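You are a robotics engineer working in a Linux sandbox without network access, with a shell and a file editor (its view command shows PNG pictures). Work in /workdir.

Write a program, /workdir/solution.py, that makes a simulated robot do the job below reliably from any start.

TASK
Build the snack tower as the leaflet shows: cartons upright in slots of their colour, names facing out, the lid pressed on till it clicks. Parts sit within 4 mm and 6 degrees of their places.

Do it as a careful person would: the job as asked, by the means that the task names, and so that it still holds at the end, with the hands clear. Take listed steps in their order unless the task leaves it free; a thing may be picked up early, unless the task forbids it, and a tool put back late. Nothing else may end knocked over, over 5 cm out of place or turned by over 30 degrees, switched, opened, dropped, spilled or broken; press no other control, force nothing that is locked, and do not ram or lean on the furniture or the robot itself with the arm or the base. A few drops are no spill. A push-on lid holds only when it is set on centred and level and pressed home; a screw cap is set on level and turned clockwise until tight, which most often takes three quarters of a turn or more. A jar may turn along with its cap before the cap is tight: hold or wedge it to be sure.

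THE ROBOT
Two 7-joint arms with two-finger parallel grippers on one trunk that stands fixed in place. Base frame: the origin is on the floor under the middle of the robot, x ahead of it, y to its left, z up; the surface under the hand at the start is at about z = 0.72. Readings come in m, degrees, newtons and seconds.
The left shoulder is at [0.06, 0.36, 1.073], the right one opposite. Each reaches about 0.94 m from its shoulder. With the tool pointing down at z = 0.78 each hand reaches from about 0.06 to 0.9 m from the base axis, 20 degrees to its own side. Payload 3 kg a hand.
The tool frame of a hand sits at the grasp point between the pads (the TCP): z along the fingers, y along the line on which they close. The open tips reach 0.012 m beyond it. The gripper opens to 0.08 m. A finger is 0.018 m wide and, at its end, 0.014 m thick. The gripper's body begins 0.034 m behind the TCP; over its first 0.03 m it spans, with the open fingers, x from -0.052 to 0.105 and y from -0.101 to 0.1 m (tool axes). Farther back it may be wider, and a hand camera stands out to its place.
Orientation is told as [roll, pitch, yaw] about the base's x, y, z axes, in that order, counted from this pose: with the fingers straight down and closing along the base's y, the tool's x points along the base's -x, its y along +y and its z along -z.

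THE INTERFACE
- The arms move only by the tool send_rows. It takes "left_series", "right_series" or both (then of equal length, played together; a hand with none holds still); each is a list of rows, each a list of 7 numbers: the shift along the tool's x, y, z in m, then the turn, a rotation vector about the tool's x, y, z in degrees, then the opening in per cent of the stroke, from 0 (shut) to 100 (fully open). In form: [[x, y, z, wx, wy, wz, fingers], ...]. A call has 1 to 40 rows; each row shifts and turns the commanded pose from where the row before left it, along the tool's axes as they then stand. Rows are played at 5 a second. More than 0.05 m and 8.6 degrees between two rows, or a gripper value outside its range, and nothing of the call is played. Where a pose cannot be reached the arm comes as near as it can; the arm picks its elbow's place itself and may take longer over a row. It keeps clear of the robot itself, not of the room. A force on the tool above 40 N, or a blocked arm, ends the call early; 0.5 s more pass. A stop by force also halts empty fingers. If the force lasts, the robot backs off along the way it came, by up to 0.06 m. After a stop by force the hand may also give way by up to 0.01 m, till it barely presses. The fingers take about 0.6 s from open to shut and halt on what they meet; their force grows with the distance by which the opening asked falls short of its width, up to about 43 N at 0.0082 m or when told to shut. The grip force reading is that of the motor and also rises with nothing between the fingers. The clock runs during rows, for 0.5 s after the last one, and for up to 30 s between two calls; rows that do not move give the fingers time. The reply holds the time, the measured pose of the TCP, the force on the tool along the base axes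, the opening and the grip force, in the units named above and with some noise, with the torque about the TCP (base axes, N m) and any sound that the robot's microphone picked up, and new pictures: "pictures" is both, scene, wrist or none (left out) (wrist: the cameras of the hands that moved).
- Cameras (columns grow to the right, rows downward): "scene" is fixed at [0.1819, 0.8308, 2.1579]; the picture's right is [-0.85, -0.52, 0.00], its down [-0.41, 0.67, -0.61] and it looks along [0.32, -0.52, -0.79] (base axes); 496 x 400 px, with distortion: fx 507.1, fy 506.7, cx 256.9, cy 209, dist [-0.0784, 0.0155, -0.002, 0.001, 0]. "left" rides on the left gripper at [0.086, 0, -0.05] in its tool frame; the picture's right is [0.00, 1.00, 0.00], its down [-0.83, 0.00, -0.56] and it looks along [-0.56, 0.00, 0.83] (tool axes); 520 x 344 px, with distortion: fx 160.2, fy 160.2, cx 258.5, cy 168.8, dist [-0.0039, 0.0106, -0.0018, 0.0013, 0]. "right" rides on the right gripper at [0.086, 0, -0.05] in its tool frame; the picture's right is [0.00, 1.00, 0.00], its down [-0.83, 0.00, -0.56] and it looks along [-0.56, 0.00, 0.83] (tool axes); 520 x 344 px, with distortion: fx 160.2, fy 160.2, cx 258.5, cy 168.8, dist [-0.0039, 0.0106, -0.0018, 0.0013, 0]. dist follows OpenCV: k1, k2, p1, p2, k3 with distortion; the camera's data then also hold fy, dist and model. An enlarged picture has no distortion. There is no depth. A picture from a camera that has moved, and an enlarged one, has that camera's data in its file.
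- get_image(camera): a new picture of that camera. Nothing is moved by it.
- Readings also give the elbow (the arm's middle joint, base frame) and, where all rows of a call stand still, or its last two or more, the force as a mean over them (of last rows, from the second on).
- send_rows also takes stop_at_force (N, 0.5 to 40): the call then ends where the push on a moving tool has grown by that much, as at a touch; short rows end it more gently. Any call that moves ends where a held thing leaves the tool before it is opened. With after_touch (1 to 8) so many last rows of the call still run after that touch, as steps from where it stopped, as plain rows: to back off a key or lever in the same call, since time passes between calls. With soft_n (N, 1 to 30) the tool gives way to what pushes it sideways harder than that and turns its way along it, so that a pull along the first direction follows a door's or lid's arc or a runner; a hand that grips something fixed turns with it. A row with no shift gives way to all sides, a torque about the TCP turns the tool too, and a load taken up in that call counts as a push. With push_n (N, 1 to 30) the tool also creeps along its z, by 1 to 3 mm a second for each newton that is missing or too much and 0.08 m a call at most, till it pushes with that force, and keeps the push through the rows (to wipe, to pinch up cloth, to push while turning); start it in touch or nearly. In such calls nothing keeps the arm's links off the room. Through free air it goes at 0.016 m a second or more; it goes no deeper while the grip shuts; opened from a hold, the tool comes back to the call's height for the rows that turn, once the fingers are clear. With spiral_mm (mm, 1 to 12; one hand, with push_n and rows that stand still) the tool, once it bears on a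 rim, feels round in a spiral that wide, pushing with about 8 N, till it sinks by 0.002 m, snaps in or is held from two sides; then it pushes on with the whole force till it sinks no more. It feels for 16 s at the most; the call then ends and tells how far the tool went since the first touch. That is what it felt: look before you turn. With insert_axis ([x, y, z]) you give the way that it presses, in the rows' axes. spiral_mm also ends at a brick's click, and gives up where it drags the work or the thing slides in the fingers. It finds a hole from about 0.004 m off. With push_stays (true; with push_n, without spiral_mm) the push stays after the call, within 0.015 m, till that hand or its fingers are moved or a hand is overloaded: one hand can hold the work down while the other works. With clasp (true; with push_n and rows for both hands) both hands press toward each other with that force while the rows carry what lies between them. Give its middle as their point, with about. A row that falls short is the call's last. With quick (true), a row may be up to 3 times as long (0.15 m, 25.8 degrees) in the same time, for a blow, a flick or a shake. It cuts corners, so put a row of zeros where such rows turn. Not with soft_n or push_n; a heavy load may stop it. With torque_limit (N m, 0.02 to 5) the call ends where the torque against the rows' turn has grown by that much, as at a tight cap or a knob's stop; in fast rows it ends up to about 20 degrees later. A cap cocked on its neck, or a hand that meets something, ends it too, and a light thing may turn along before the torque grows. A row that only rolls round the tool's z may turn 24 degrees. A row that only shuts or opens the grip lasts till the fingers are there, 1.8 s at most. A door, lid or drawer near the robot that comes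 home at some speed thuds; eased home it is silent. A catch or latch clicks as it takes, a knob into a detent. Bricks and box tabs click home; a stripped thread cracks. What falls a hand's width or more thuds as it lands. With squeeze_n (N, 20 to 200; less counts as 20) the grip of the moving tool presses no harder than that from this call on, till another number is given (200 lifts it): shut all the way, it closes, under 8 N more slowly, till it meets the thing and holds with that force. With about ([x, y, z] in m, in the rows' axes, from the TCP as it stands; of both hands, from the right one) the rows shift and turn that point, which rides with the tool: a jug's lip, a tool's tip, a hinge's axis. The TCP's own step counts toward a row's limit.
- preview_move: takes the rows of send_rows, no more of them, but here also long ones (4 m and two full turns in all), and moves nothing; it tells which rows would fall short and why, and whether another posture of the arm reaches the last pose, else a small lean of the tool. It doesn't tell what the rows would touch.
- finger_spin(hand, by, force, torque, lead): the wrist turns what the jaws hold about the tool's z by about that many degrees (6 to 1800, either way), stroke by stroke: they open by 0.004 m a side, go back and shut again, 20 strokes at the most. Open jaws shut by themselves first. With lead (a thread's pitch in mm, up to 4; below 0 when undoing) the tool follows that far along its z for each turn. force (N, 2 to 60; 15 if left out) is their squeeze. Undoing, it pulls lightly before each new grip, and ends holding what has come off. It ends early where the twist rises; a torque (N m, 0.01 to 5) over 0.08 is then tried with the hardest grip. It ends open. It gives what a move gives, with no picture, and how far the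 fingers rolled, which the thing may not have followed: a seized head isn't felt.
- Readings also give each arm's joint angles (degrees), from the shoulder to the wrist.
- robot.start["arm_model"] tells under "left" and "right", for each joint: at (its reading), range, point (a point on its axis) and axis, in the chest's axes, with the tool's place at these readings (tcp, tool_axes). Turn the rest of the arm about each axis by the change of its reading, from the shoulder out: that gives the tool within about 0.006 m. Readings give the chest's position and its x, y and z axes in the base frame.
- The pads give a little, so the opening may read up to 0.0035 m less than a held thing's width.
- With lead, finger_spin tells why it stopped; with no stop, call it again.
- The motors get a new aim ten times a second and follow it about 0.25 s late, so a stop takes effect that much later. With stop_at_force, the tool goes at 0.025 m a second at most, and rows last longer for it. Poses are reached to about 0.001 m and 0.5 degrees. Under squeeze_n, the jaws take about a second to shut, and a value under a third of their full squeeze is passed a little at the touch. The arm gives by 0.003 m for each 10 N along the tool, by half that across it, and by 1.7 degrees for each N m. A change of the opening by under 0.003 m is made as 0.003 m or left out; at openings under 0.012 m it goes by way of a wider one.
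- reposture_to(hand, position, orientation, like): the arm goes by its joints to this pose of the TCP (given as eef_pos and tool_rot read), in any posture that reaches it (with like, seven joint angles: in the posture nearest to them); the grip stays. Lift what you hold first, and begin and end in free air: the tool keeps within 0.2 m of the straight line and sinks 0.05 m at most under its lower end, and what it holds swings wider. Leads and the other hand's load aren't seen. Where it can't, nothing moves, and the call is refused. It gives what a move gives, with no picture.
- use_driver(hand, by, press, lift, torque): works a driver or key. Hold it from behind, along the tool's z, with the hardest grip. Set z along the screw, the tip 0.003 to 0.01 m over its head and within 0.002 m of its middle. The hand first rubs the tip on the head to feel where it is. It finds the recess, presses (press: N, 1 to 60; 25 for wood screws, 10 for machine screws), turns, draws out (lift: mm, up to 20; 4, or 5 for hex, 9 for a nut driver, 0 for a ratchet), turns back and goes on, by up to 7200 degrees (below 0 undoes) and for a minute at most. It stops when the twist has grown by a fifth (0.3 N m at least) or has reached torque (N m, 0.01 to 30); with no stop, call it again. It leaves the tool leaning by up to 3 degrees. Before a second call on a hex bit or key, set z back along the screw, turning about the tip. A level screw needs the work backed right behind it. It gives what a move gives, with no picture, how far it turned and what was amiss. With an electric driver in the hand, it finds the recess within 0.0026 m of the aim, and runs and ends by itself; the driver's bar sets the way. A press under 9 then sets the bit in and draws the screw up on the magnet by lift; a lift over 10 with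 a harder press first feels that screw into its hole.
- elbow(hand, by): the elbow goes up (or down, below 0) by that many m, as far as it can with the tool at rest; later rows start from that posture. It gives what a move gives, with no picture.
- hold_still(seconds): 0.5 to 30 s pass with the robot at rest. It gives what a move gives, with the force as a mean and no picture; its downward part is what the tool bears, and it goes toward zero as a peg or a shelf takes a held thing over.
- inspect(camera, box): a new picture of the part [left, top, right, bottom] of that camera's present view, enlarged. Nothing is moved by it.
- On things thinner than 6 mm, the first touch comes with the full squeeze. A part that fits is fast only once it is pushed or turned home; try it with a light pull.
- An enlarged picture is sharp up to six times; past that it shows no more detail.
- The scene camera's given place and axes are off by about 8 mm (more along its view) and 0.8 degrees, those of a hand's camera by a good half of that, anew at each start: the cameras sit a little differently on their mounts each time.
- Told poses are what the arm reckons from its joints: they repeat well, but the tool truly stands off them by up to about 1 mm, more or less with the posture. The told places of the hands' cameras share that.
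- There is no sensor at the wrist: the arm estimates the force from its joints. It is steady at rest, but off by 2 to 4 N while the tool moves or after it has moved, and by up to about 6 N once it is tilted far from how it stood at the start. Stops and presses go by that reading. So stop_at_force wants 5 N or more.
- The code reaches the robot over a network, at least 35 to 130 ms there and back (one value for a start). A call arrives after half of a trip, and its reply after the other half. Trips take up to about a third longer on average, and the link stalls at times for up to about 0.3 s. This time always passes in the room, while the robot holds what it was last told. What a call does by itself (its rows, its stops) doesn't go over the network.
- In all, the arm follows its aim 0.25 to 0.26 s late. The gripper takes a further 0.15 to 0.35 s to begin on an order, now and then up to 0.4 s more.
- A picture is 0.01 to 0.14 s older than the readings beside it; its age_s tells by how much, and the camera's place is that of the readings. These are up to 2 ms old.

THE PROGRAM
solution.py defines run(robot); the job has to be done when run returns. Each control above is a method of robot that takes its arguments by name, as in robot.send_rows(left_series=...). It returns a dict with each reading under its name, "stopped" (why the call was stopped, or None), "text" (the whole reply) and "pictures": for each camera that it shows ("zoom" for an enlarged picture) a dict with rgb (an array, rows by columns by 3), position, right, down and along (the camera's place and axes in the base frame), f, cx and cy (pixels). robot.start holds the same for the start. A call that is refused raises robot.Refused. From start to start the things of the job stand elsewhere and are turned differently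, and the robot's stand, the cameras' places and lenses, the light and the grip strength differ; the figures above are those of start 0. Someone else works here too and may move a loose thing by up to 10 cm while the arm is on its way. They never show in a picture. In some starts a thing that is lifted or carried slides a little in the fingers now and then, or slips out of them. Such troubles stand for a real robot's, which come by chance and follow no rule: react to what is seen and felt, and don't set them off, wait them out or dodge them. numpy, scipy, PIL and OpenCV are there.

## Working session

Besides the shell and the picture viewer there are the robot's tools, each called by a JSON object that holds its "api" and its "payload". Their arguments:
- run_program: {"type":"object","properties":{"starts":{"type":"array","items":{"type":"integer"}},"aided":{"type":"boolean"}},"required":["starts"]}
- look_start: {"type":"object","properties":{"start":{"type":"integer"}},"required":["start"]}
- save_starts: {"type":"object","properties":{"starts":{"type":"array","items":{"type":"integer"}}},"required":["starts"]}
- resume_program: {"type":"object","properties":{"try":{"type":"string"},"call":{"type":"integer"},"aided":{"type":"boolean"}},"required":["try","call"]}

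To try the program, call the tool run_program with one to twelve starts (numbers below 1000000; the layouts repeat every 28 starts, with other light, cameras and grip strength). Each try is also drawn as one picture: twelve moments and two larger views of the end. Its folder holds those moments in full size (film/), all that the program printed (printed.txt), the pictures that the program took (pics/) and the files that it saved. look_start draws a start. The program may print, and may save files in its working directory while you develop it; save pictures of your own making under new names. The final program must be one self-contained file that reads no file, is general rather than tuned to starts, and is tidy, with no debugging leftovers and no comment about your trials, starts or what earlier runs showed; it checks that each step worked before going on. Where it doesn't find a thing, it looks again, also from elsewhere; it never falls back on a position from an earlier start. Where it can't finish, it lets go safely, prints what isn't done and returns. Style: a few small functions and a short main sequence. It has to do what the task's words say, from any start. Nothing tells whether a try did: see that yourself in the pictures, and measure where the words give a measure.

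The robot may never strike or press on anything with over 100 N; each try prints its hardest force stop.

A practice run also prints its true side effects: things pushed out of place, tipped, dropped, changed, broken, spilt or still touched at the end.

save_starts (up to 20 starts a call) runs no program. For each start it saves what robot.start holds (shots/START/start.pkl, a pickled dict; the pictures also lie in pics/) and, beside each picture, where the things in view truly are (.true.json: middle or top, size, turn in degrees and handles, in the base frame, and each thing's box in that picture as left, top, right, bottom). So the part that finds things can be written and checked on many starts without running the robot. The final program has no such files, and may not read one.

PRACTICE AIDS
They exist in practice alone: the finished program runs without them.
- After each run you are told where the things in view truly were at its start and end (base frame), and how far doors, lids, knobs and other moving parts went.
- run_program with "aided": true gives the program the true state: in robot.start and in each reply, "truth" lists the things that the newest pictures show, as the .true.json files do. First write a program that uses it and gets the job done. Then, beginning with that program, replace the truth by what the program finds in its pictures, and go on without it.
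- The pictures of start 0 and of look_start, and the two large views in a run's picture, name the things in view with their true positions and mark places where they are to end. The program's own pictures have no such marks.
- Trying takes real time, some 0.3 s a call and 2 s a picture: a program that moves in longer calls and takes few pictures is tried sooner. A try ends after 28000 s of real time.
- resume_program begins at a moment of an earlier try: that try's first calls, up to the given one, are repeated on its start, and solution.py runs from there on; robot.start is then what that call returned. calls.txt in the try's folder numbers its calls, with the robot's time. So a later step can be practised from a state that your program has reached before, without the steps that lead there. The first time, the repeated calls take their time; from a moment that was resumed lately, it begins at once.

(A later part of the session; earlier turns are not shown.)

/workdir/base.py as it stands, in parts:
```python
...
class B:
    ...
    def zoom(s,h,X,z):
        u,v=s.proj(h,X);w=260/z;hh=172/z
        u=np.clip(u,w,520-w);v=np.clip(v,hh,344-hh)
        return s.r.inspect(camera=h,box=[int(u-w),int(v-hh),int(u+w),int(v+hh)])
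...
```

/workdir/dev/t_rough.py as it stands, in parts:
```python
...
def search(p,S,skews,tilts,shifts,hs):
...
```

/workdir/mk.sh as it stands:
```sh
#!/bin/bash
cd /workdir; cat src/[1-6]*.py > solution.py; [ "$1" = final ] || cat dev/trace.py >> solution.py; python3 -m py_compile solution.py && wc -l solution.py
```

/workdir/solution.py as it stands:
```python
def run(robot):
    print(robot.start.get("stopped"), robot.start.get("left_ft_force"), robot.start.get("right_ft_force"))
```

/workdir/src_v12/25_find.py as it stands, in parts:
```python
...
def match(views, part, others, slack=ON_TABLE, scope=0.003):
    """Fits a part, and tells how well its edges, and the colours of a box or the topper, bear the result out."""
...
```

View /workdir/o.png

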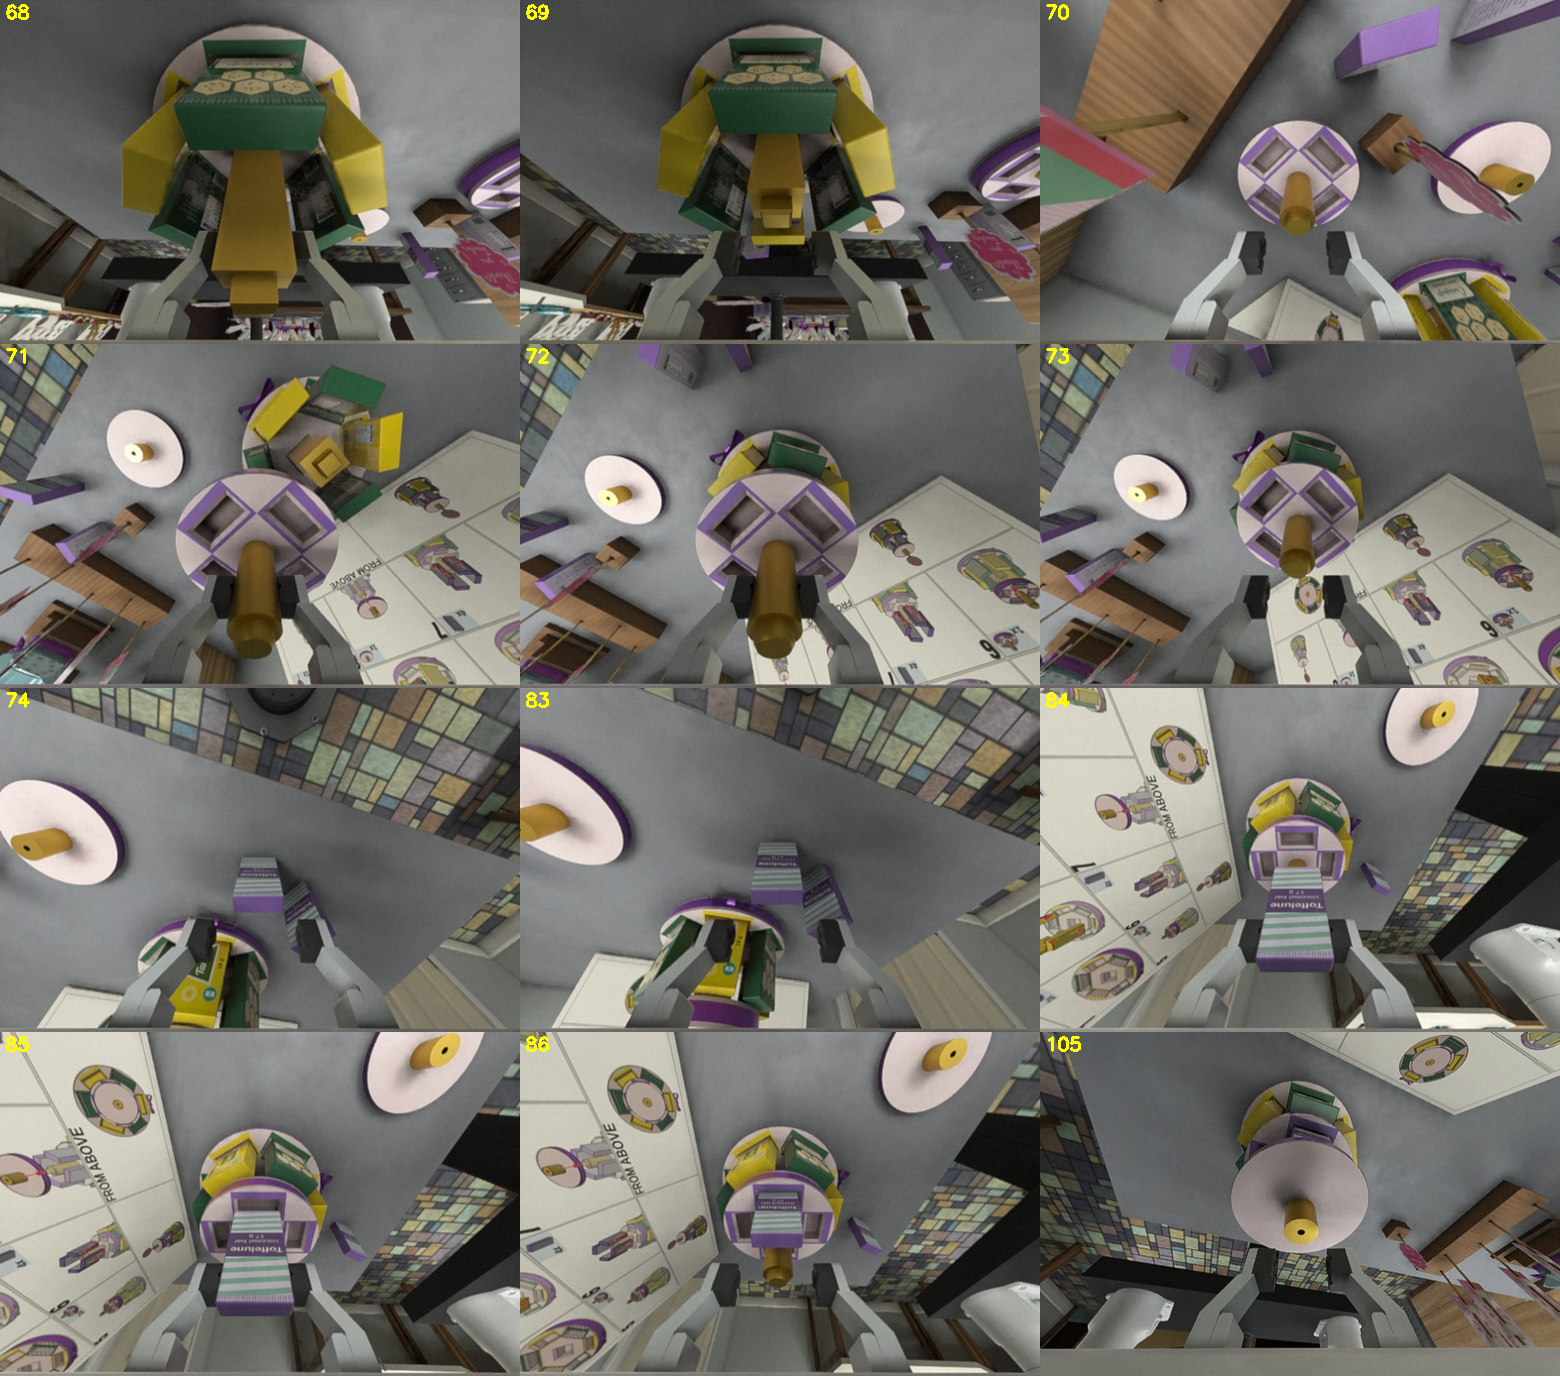

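```bash
cd /workdir && cp final_v12.py solution.py && python3 - <<'E'
import glob,numpy as np
for run in sorted(glob.glob('runs/076_*'))+['runs/077_start305']:
    calls=[l.split() for l in open(run+'/calls.txt')]
    ts=np.diff([0]+[float(c[1]) for c in calls])
    print(run[-3:],' '.join('|' if c[3]=='inspect' else '%.1f%s'%(d,'' if c[3]=='send_rows' else c[3][0]) for d,c in list(zip(ts,calls))[-50:]))
E
grep -n -A25 "take lid" runs/077_start305/log.txt | cut -c1-200; tail -40 runs/077_start305/log.txt | cut -c1-200
```

```text
298 1.0 | 1.2 2.8 1.2 4.4 | 1.8 1.8 | 1.3 1.6 1.0 1.1 1.0 1.1 1.0 1.0 1.9 1.8 0.9 | 6.3 5.7 | 2.3 | 2.1 1.1 2.8 1.3 1.2 3.6 4.5 | 1.7 1.6 | 1.5 3.1 1.5 1.7 1.8 1.7 | 2.0 | 1.6 1.1 5.7
299 7.2 | 1.0 2.7 1.2 4.3 | 1.5 1.7 | 1.2 1.6 1.0 0.9 1.0 1.0 1.0 1.6 1.7 0.8 | 5.6 | 3.4 | 2.0 1.0 2.8 1.2 1.1 3.6 4.7 | 1.1 1.8 | 1.2 3.0 1.7 1.6 1.7 1.2 | 1.2 | 1.0 1.0 1.4e 0.9 4.8
300 1.0 2.8 1.1 5.1 1.5e 1.0 | 1.7 1.6 | 1.4 1.5 1.0 0.9 1.0 0.9 1.0 1.0 1.8 1.8 0.7 | 6.6 5.2 | 3.0 | 2.0 1.0 2.8 1.1 1.2 3.4 4.7 | 1.0 1.8 | 1.2 3.0 1.2 1.5 1.8 1.5 | 2.0 | 1.6 1.4 5.1
301 | 1.1 2.7 1.2 5.3 | 1.4 1.6 | 1.4 1.6 0.9 1.0 0.9 1.0 0.9 1.0 1.9 1.8 0.8 | 6.0 | 1.5 | 1.6 1.0 2.7 0.9 1.2 3.3 4.8 | 1.0 1.8 | 1.2 3.0 1.5 1.5 1.8 1.5 | 1.5 | 1.4 1.0 4.9 1.1e 1.0
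302 2.7 1.0 5.2 | 1.7 1.5 | 1.4 1.6 0.9 1.0 1.1 1.0 0.9 1.0 1.0 1.9 1.8 0.8 | 4.1 | 2.0 | 2.0 1.0 2.5 1.2 0.9 3.6 4.8 | 1.1 1.7 | 1.2 2.8 1.5 1.2 1.1 1.5 1.6 1.7 1.6 | 1.7 | 1.6 5.2 1.4
303 1.0 3.8 | 1.6 1.6 | 1.3 1.6 1.0 1.0 1.1 1.0 1.0 1.0 2.4 1.8 0.9 | 6.4 1.1e 1.0 5.4 | 2.1 | 2.0 1.3 2.6 1.2 1.2 3.8 4.8 | 1.1 1.9 | 1.3 3.0 1.7 1.6 1.8 1.3 | 1.6 | 1.2 1.1 1.1e 1.0 6.0
304 1.1 2.6 1.2 4.6 | 1.5 1.8 | 1.4 1.6 1.0 1.0 1.0 1.0 1.6 1.8 0.8 | 6.6 1.1e 1.0 5.4 | 2.0 | 2.0 1.1 2.8 1.2 1.0 3.4 4.9 | 1.1 1.7 | 1.4 3.0 2.0 1.6 1.8 1.6 | 1.6 | 1.4 1.1 5.8 1.1e 1.0
305 4.0 | 1.0 2.6 1.2 5.1 | 1.6 1.8 | 1.5 1.6 1.0 1.0 1.0 1.0 2.0 1.8 0.8 | 6.7 5.3 | 3.6 | 2.0 1.3 2.6 1.0 1.2 3.6 5.0 | 1.1 1.6 | 1.5 3.0 1.0 1.6 1.8 1.6 | 1.6 | 1.0 1.5 5.7 1.2e 1.0
306 7.7 | 1.0 2.8 1.1 5.4 1.4e 0.9 | 1.4 1.5 | 1.2 1.5 1.0 0.9 1.0 0.9 0.9 2.3 1.8 0.7 | 4.6 | 1.9 | 1.9 1.2 2.7 1.2 1.1 3.4 4.9 | 1.0 1.5 | 1.4 3.0 1.4 1.6 1.7 1.6 | 1.8 | 1.6 5.0 1.3
307 4.1 | 1.0 2.8 1.2 5.3 | 1.5 1.6 | 1.2 1.6 1.0 1.0 1.0 1.0 1.0 1.0 1.0 2.3 1.8 0.8 | 6.1 | 2.0 | 2.0 1.0 2.6 1.0 1.2 3.6 5.4 | 1.8 1.8 | 1.3 3.0 1.1 1.6 1.8 1.6 | 1.2 | 1.4 1.5 4.8
308 0.7 | 3.0 | 1.0 2.6 1.1 5.7 | 1.4 1.6 | 1.4 1.6 0.9 1.0 0.9 1.0 0.9 1.6 1.8 0.7 | 6.4 | 1.9 | 2.0 1.0 2.5 1.0 1.2 3.3 4.4 | 1.0 1.8 | 1.2 2.9 1.1 1.6 1.8 1.1 | 1.2 | 1.4 1.4 5.0
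309 | 1.0 2.6 1.1 6.4 | 1.6 1.6 | 1.2 1.6 0.9 0.9 1.0 0.9 1.0 2.0 1.7 0.8 | 4.2 | 2.0 | 2.0 1.0 2.7 1.0 1.1 3.4 4.6 | 1.0 1.8 | 1.5 2.9 1.6 0.9 1.0 1.4 1.8 1.7 1.2 | 1.6 | 1.2 1.4 5.4
305 | 1.1 2.6 1.3 5.5 | 1.6 1.8 | 1.3 1.6 1.0 1.0 1.0 1.0 1.0 2.1 1.8 0.8 | 4.5 | 2.1 | 2.0 1.1 2.6 1.2 1.0 3.4 4.9 | 1.1 1.8 | 1.4 2.8 1.2 1.0 1.2 1.6 1.5 1.9 1.6 | 1.6 | 1.3 5.1 1.0
217: 533.6 take lid cost 0.4 side 1 tilt 0 w24 (0.5235 -0.1356 0.7200 y3.9 t0.0) -> 0 (0.6838 0.0387 0.8940 y-85.9 t0.0) call 268
218- 538.3   view 67 call 270 left (0.5235 -0.1355 0.7939 y3.7 t0.0) gap 0.0364 elb 4 aimerr [0.0 0.1 0.1 | 0.0 0.0 0.2]
219- 538.3     fit confirm lid 0.98 [0.0 0.8 0.0 | 0.0 0.0 -0.6] ERR [-0.5  0.2  0. ] yaw 87 tilt 0/0
220- 543.4 put_in call 273
221- 548.9   view 68 call 275 left (0.6052 -0.0058 0.9653 y-85.6 t0.0) gap 0.0241 elb 23 aimerr [0.4 -0.4 -0.2 | 0.0 0.0 -0.2]
222- 548.9     fit measure_load lid 0.67 [0.3 0.1 0.2 | -0.8 -0.3 0.0] ERR [-0.4 -0.   0.5] yaw 87 tilt 0/1
223- 548.9     hold change [0.3 0.1 0.2 | -0.8 -0.3 0.0] ERR [-0.4 -0.   0.5] yaw 87 tilt 0/1
224- 548.9     fit confirm small tier 0.81 [0.6 0.1 0.0 | 0.0 0.0 -0.0] ERR [-0.  -0.9  0.5] yaw 0 tilt 0/0
225- 552.3   view 69 call 278 left (0.6830 0.0385 0.9458 y-85.7 t0.7) gap 0.0241 elb 22 aimerr [0.2 -0.3 -0.7 | 0.1 0.0 -0.2]
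226- 552.3     fit measure_load lid 0.61 [0.5 0.8 -0.3 | 0.9 0.1 -0.0] ERR [ 1.1 -1.1  0.7] yaw 87 tilt 1/1
227- 552.3     hold change [0.5 0.8 -0.3 | 0.9 0.1 -0.0] ERR [ 1.1 -1.1  0.7] yaw 87 tilt 1/1
228- 555.3 press call 280
229- 557.3     !call 282 left stopped: None heard: None F [-0.4, 0.5, 7.5] [0.683, 0.0385, 0.9245] gap 0.0241
230- 558.3     !call 283 left stopped: None heard: None F [-2.2, 0.6, 10.8] [0.6837, 0.0382, 0.9245] gap 0.0241
231- 559.3     !call 284 left stopped: None heard: snap F [-1.3, -0.2, 14.6] [0.6834, 0.0384, 0.9233] gap 0.0241
232- 560.3     !call 285 left stopped: None heard: None F [-1.2, -0.4, 16.2] [0.6832, 0.0387, 0.9233] gap 0.0241
233- 565.0   view 70 call 289 left (0.6819 0.0394 0.9584 y-85.7 t0.4) gap 0.0301 elb 22 aimerr [-0.1 -0.0 0.1 | -0.0 -0.0 0.0]
234- 565.0     fit put_in lid 0.92 [-0.1 -0.0 -0.1 | -0.2 0.4 -0.0] ERR [ 1.  -0.9 -0.1] yaw 87 tilt 0/0
235- 565.0 take topper cost 0.7 side 1 tilt 10 w2 (0.5751 -0.2467 0.7260 y-91.1 t0.6) -> 0 (0.6840 0.0381 0.9055 y-85.9 t0.0) call 289
236- 569.6   view 71 call 291 left (0.5756 -0.2466 0.8598 y-91.2 t9.5) gap 0.0129 elb 32 aimerr [0.6 -0.6 0.8 | 0.1 0.1 0.1]
237- 571.8   view 72 call 293 left (0.5302 -0.2457 0.8610 y-91.2 t9.5) gap 0.0129 elb 42 aimerr [0.6 -1.0 0.2 | 0.1 0.1 0.1]
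238- 573.9     fit confirm topper 0.88 [-2.0 -1.1 -0.0 | 0.6 0.1 -3.3] ERR [ 0.  -1.1  0.5] yaw -0 tilt 2/0
239- 583.2 put_in call 299
240- 588.1   view 73 call 301 left (0.6841 0.0383 1.0558 y-85.8 t9.9) gap 0.0014 elb 27 aimerr [0.1 0.1 -0.6 | -0.2 0.1 -0.1]
241- 588.1     fit measure_load topper 0.80 [0.0 0.3 2.9 | -0.2 -0.0 -0.2] ERR [ 0.7 -0.6  3.3] yaw 0 tilt 1/0
242- 588.1     hold change [0.0 0.3 2.9 | -0.2 -0.0 -0.2] ERR [ 0.7 -0.6  3.3] yaw 0 tilt 1/0
 525.9     hold change [-0.2 -0.0 0.1 | 0.0 0.1 -0.2] ERR [ 0.8 -0.3 -0.6] yaw 0 tilt 0/0
 533.6   view 66 call 268 left (0.7225 0.0416 0.9268 y4.4 t10.0) gap 0.0444 elb 1 aimerr [0.1 0.2 0.4 | 0.1 0.0 -0.0]
 533.6     fit put_in purple 0.92 [-0.0 -0.4 -0.1 | -1.0 0.5 0.2] ERR [ 0.5 -0.2 -0.2] yaw 0 tilt 0/1
 533.6 take lid cost 0.4 side 1 tilt 0 w24 (0.5235 -0.1356 0.7200 y3.9 t0.0) -> 0 (0.6838 0.0387 0.8940 y-85.9 t0.0) call 268
 538.3   view 67 call 270 left (0.5235 -0.1355 0.7939 y3.7 t0.0) gap 0.0364 elb 4 aimerr [0.0 0.1 0.1 | 0.0 0.0 0.2]
 538.3     fit confirm lid 0.98 [0.0 0.8 0.0 | 0.0 0.0 -0.6] ERR [-0.5  0.2  0. ] yaw 87 tilt 0/0
 543.4 put_in call 273
 548.9   view 68 call 275 left (0.6052 -0.0058 0.9653 y-85.6 t0.0) gap 0.0241 elb 23 aimerr [0.4 -0.4 -0.2 | 0.0 0.0 -0.2]
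 548.9     fit measure_load lid 0.67 [0.3 0.1 0.2 | -0.8 -0.3 0.0] ERR [-0.4 -0.   0.5] yaw 87 tilt 0/1
 548.9     hold change [0.3 0.1 0.2 | -0.8 -0.3 0.0] ERR [-0.4 -0.   0.5] yaw 87 tilt 0/1
 548.9     fit confirm small tier 0.81 [0.6 0.1 0.0 | 0.0 0.0 -0.0] ERR [-0.  -0.9  0.5] yaw 0 tilt 0/0
 552.3   view 69 call 278 left (0.6830 0.0385 0.9458 y-85.7 t0.7) gap 0.0241 elb 22 aimerr [0.2 -0.3 -0.7 | 0.1 0.0 -0.2]
 552.3     fit measure_load lid 0.61 [0.5 0.8 -0.3 | 0.9 0.1 -0.0] ERR [ 1.1 -1.1  0.7] yaw 87 tilt 1/1
 552.3     hold change [0.5 0.8 -0.3 | 0.9 0.1 -0.0] ERR [ 1.1 -1.1  0.7] yaw 87 tilt 1/1
 555.3 press call 280
 557.3     !call 282 left stopped: None heard: None F [-0.4, 0.5, 7.5] [0.683, 0.0385, 0.9245] gap 0.0241
 558.3     !call 283 left stopped: None heard: None F [-2.2, 0.6, 10.8] [0.6837, 0.0382, 0.9245] gap 0.0241
 559.3     !call 284 left stopped: None heard: snap F [-1.3, -0.2, 14.6] [0.6834, 0.0384, 0.9233] gap 0.0241
 560.3     !call 285 left stopped: None heard: None F [-1.2, -0.4, 16.2] [0.6832, 0.0387, 0.9233] gap 0.0241
 565.0   view 70 call 289 left (0.6819 0.0394 0.9584 y-85.7 t0.4) gap 0.0301 elb 22 aimerr [-0.1 -0.0 0.1 | -0.0 -0.0 0.0]
 565.0     fit put_in lid 0.92 [-0.1 -0.0 -0.1 | -0.2 0.4 -0.0] ERR [ 1.  -0.9 -0.1] yaw 87 tilt 0/0
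 565.0 take topper cost 0.7 side 1 tilt 10 w2 (0.5751 -0.2467 0.7260 y-91.1 t0.6) -> 0 (0.6840 0.0381 0.9055 y-85.9 t0.0) call 289
 569.6   view 71 call 291 left (0.5756 -0.2466 0.8598 y-91.2 t9.5) gap 0.0129 elb 32 aimerr [0.6 -0.6 0.8 | 0.1 0.1 0.1]
 571.8   view 72 call 293 left (0.5302 -0.2457 0.8610 y-91.2 t9.5) gap 0.0129 elb 42 aimerr [0.6 -1.0 0.2 | 0.1 0.1 0.1]
 573.9     fit confirm topper 0.88 [-2.0 -1.1 -0.0 | 0.6 0.1 -3.3] ERR [ 0.  -1.1  0.5] yaw -0 tilt 2/0
 583.2 put_in call 299
 588.1   view 73 call 301 left (0.6841 0.0383 1.0558 y-85.8 t9.9) gap 0.0014 elb 27 aimerr [0.1 0.1 -0.6 | -0.2 0.1 -0.1]
 588.1     fit measure_load topper 0.80 [0.0 0.3 2.9 | -0.2 -0.0 -0.2] ERR [ 0.7 -0.6  3.3] yaw 0 tilt 1/0
 588.1     hold change [0.0 0.3 2.9 | -0.2 -0.0 -0.2] ERR [ 0.7 -0.6  3.3] yaw 0 tilt 1/0
 588.1     fit confirm lid 1.00 [-0.5 -0.3 0.0 | 0.0 0.0 -0.0] ERR [ 0.6 -0.5 -0. ] yaw 87 tilt 0/0
 591.1   view 74 call 304 left (0.6832 0.0383 1.0320 y-85.8 t9.9) gap 0.0014 elb 28 aimerr [-0.2 0.1 0.1 | -0.1 0.1 0.0]
 591.1     fit measure_load topper 0.77 [-0.0 -0.1 -0.5 | -0.3 0.0 -0.6] ERR [ 1.  -0.6  2.9] yaw -1 tilt 1/0
 591.1     hold change [-0.0 -0.1 -0.5 | -0.3 0.0 -0.6] ERR [ 1.  -0.6  2.9] yaw -1 tilt 1/0
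 591.1     fit confirm lid 0.99 [-0.0 0.1 0.0 | 0.0 0.0 0.0] ERR [ 0.7 -0.4 -0. ] yaw 87 tilt 0/0
 595.4     !call 306 left stopped: stopped in row 11 (left hand): the force on the tool changed by as much as was asked; the commanded pose now lies on the row's line, as far along as the tool got hea
 605.4   view 75 call 314 left (0.7287 0.0452 1.0595 y-85.7 t9.8) gap 0.0088 elb 27 aimerr [0.1 0.2 0.6 | 0.2 0.0 -0.1]
 607.1   view 76 call 316 left (0.6384 0.0388 1.0602 y-85.7 t9.8) gap 0.0088 elb 25 aimerr [0.1 -0.2 -0.1 | 0.1 0.0 -0.1]
 608.5     fit put_in topper 0.92 [0.0 0.1 0.0 | -0.2 -1.1 0.5] ERR [-0.1 -0.4  0. ] yaw 1 tilt 1/1
 608.5 withdraw call 317
 608.5 empty_hands call 317
```

```bash
cd /workdir && python3 - <<'E'
import glob,re,numpy as np,collections
R=collections.defaultdict(list)
for f in sorted(glob.glob('runs/0[5-7]*/log.txt')):
    step='';kind='';k=0
    for l in open(f):
        m=re.match(r'\s*[\d.]+ (take|put_in|put_down|press|slide_tier|drag|withdraw|empty_hands|survey|study) ?(\w+)?.*call (\d+)',l)
        if m:
            step=m[1];k=int(m[3])
            if step=='take': kind=m[2]
        m=re.search(r'!call (\d+).* F (\[.*?\])',l)
        if m:
            F=np.linalg.norm(eval(m[2]));R[step,kind if step!='slide_tier' else ''].append((round(F),f[5:-8],int(m[1])-k))
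for k,v in R.items(): print(k,len(v),sorted(v,reverse=True)[:5])
E
python3 - <<'E'
import glob,cv2,numpy as np
fs=sorted(glob.glob('/workdir/runs/076_start305/pics/*zoom.png'))
ims=[]
for i in (87,90,91,94,95,97,106,107,108,109,110,111):
    im=cv2.resize(cv2.imread(fs[i]),(520,344));cv2.putText(im,str(i),(5,18),0,.6,(0,255,255),2);ims.append(im)
cv2.imwrite('/workdir/o.png',np.vstack([np.hstack(ims[i:i+3]) for i in range(0,12,3)]))
E
```

```text
('drag', '') 7 [(8, '051_start197', 7), (4, '051_start197', 5), (4, '050_start197', 5), (3, '050_start197', 10), (3, '050_start197', 5)]
('put_down', 'purple') 61 [(7, '066_start24', 4), (7, '066_start20', 6), (7, '066_start20', 4), (7, '065_start2', 4), (7, '065_start2', 4)]
('put_in', 'lid') 1 [(3, '051_start197', 7)]
('press', 'lid') 41 [(20, '067_start21', 5), (19, '055_start172', 4), (18, '067_start21', 6), (18, '067_start15', 5), (18, '051_start197', 4)]
('put_in', 'topper') 7 [(9, '067_start15', 7), (3, '077_start305', 7), (3, '067_start3', 7), (3, '067_start26', 7), (3, '067_start26', 2)]
('put_down', 'green') 14 [(5, '056_start172', 6), (4, '067_start21', 4), (3, '074_start4', 4), (3, '074_start22', 4), (3, '074_start17', 4)]
('drag', 'yellow') 7 [(9, '066_start16', 5), (8, '065_start11', 5), (7, '066_start2', 8), (4, '066_start2', 7), (3, '066_start16', 4)]
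('drag', 'purple') 18 [(11, '065_start7', 5), (9, '066_start20', 10), (9, '065_start7', 5), (8, '066_start2', 6), (7, '066_start16', 7)]
('take', 'purple') 4 [(4, '066_start16', 5), (4, '066_start16', 5), (1, '074_start7', 14), (1, '074_start13', 6)]
('drag', 'green') 10 [(10, '066_start7', 5), (9, '066_start24', 6), (8, '066_start20', 5), (6, '066_start2', 5), (6, '066_start2', 4)]
('take', 'green') 10 [(8, '066_start2', 8), (8, '066_start2', 7), (8, '066_start2', 2), (7, '066_start2', 6), (7, '066_start2', 4)]
('put_in', 'yellow') 8 [(4, '067_start23', 1), (3, '077_start305', 7), (3, '067_start21', 2), (3, '067_start0', 7), (2, '067_start23', 1)]
('put_in', 'green') 10 [(4, '067_start15', 7), (3, '067_start3', 7), (3, '067_start21', 7), (2, '077_start305', 7), (2, '067_start26', 7)]
('put_in', 'purple') 8 [(4, '067_start18', 2), (3, '067_start3', 2), (3, '067_start26', 1), (2, '067_start3', 2), (2, '067_start21', 2)]
('put_down', 'yellow') 3 [(8, '067_start9', 6), (3, '067_start23', 6), (2, '067_start12', 4)]
('put_in', 'small') 3 [(2, '067_start9', 2), (1, '067_start15', 2), (1, '067_start12', 2)]
('put_in', 'column') 2 [(2, '067_start26', 7), (1, '077_start305', 7)]
('', '') 16 [(4, '072_start23', 195), (4, '069_start23', 73), (4, '069_start23', 38), (4, '068_start0', 96), (3, '072_start23', 164)]
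```

View /workdir/o.png

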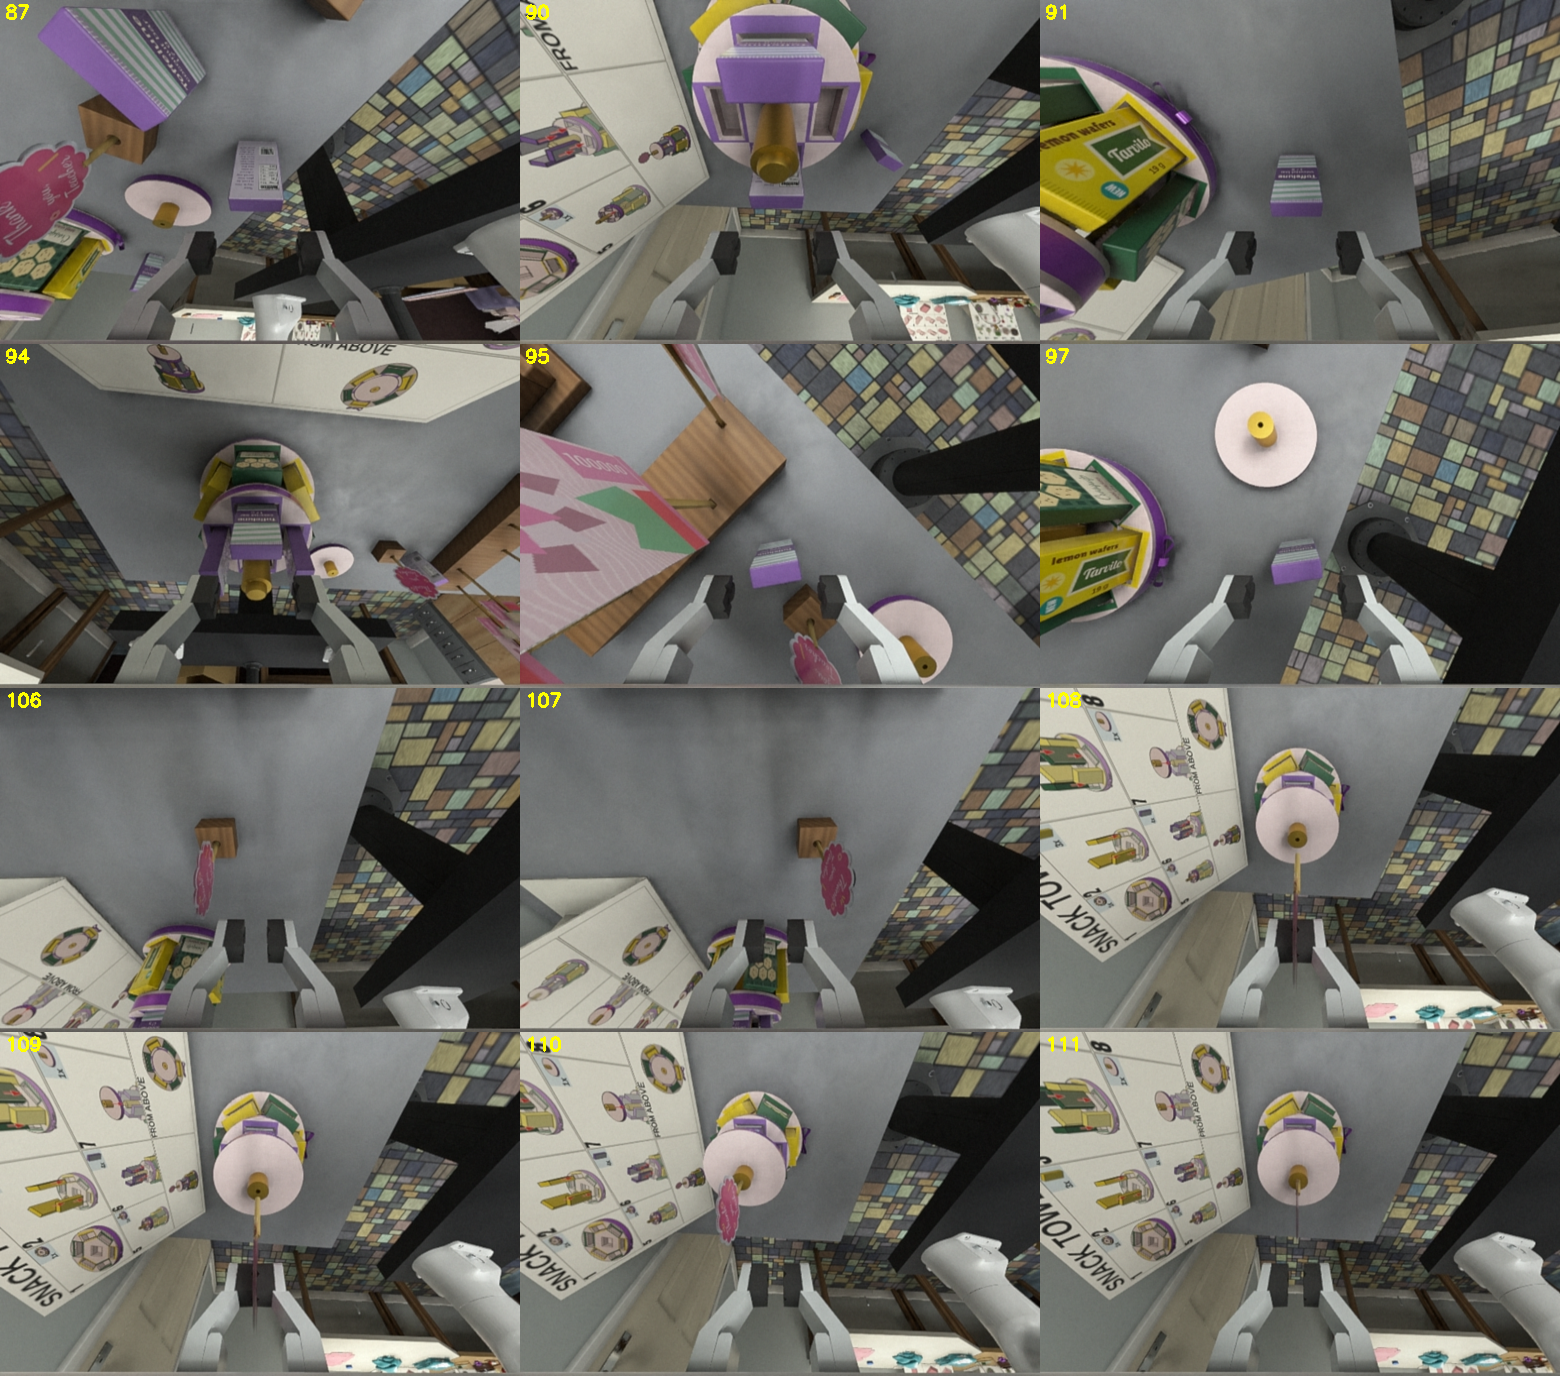

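```bash
cd /workdir && ./mk.sh
```

```text
1713 solution.py
```

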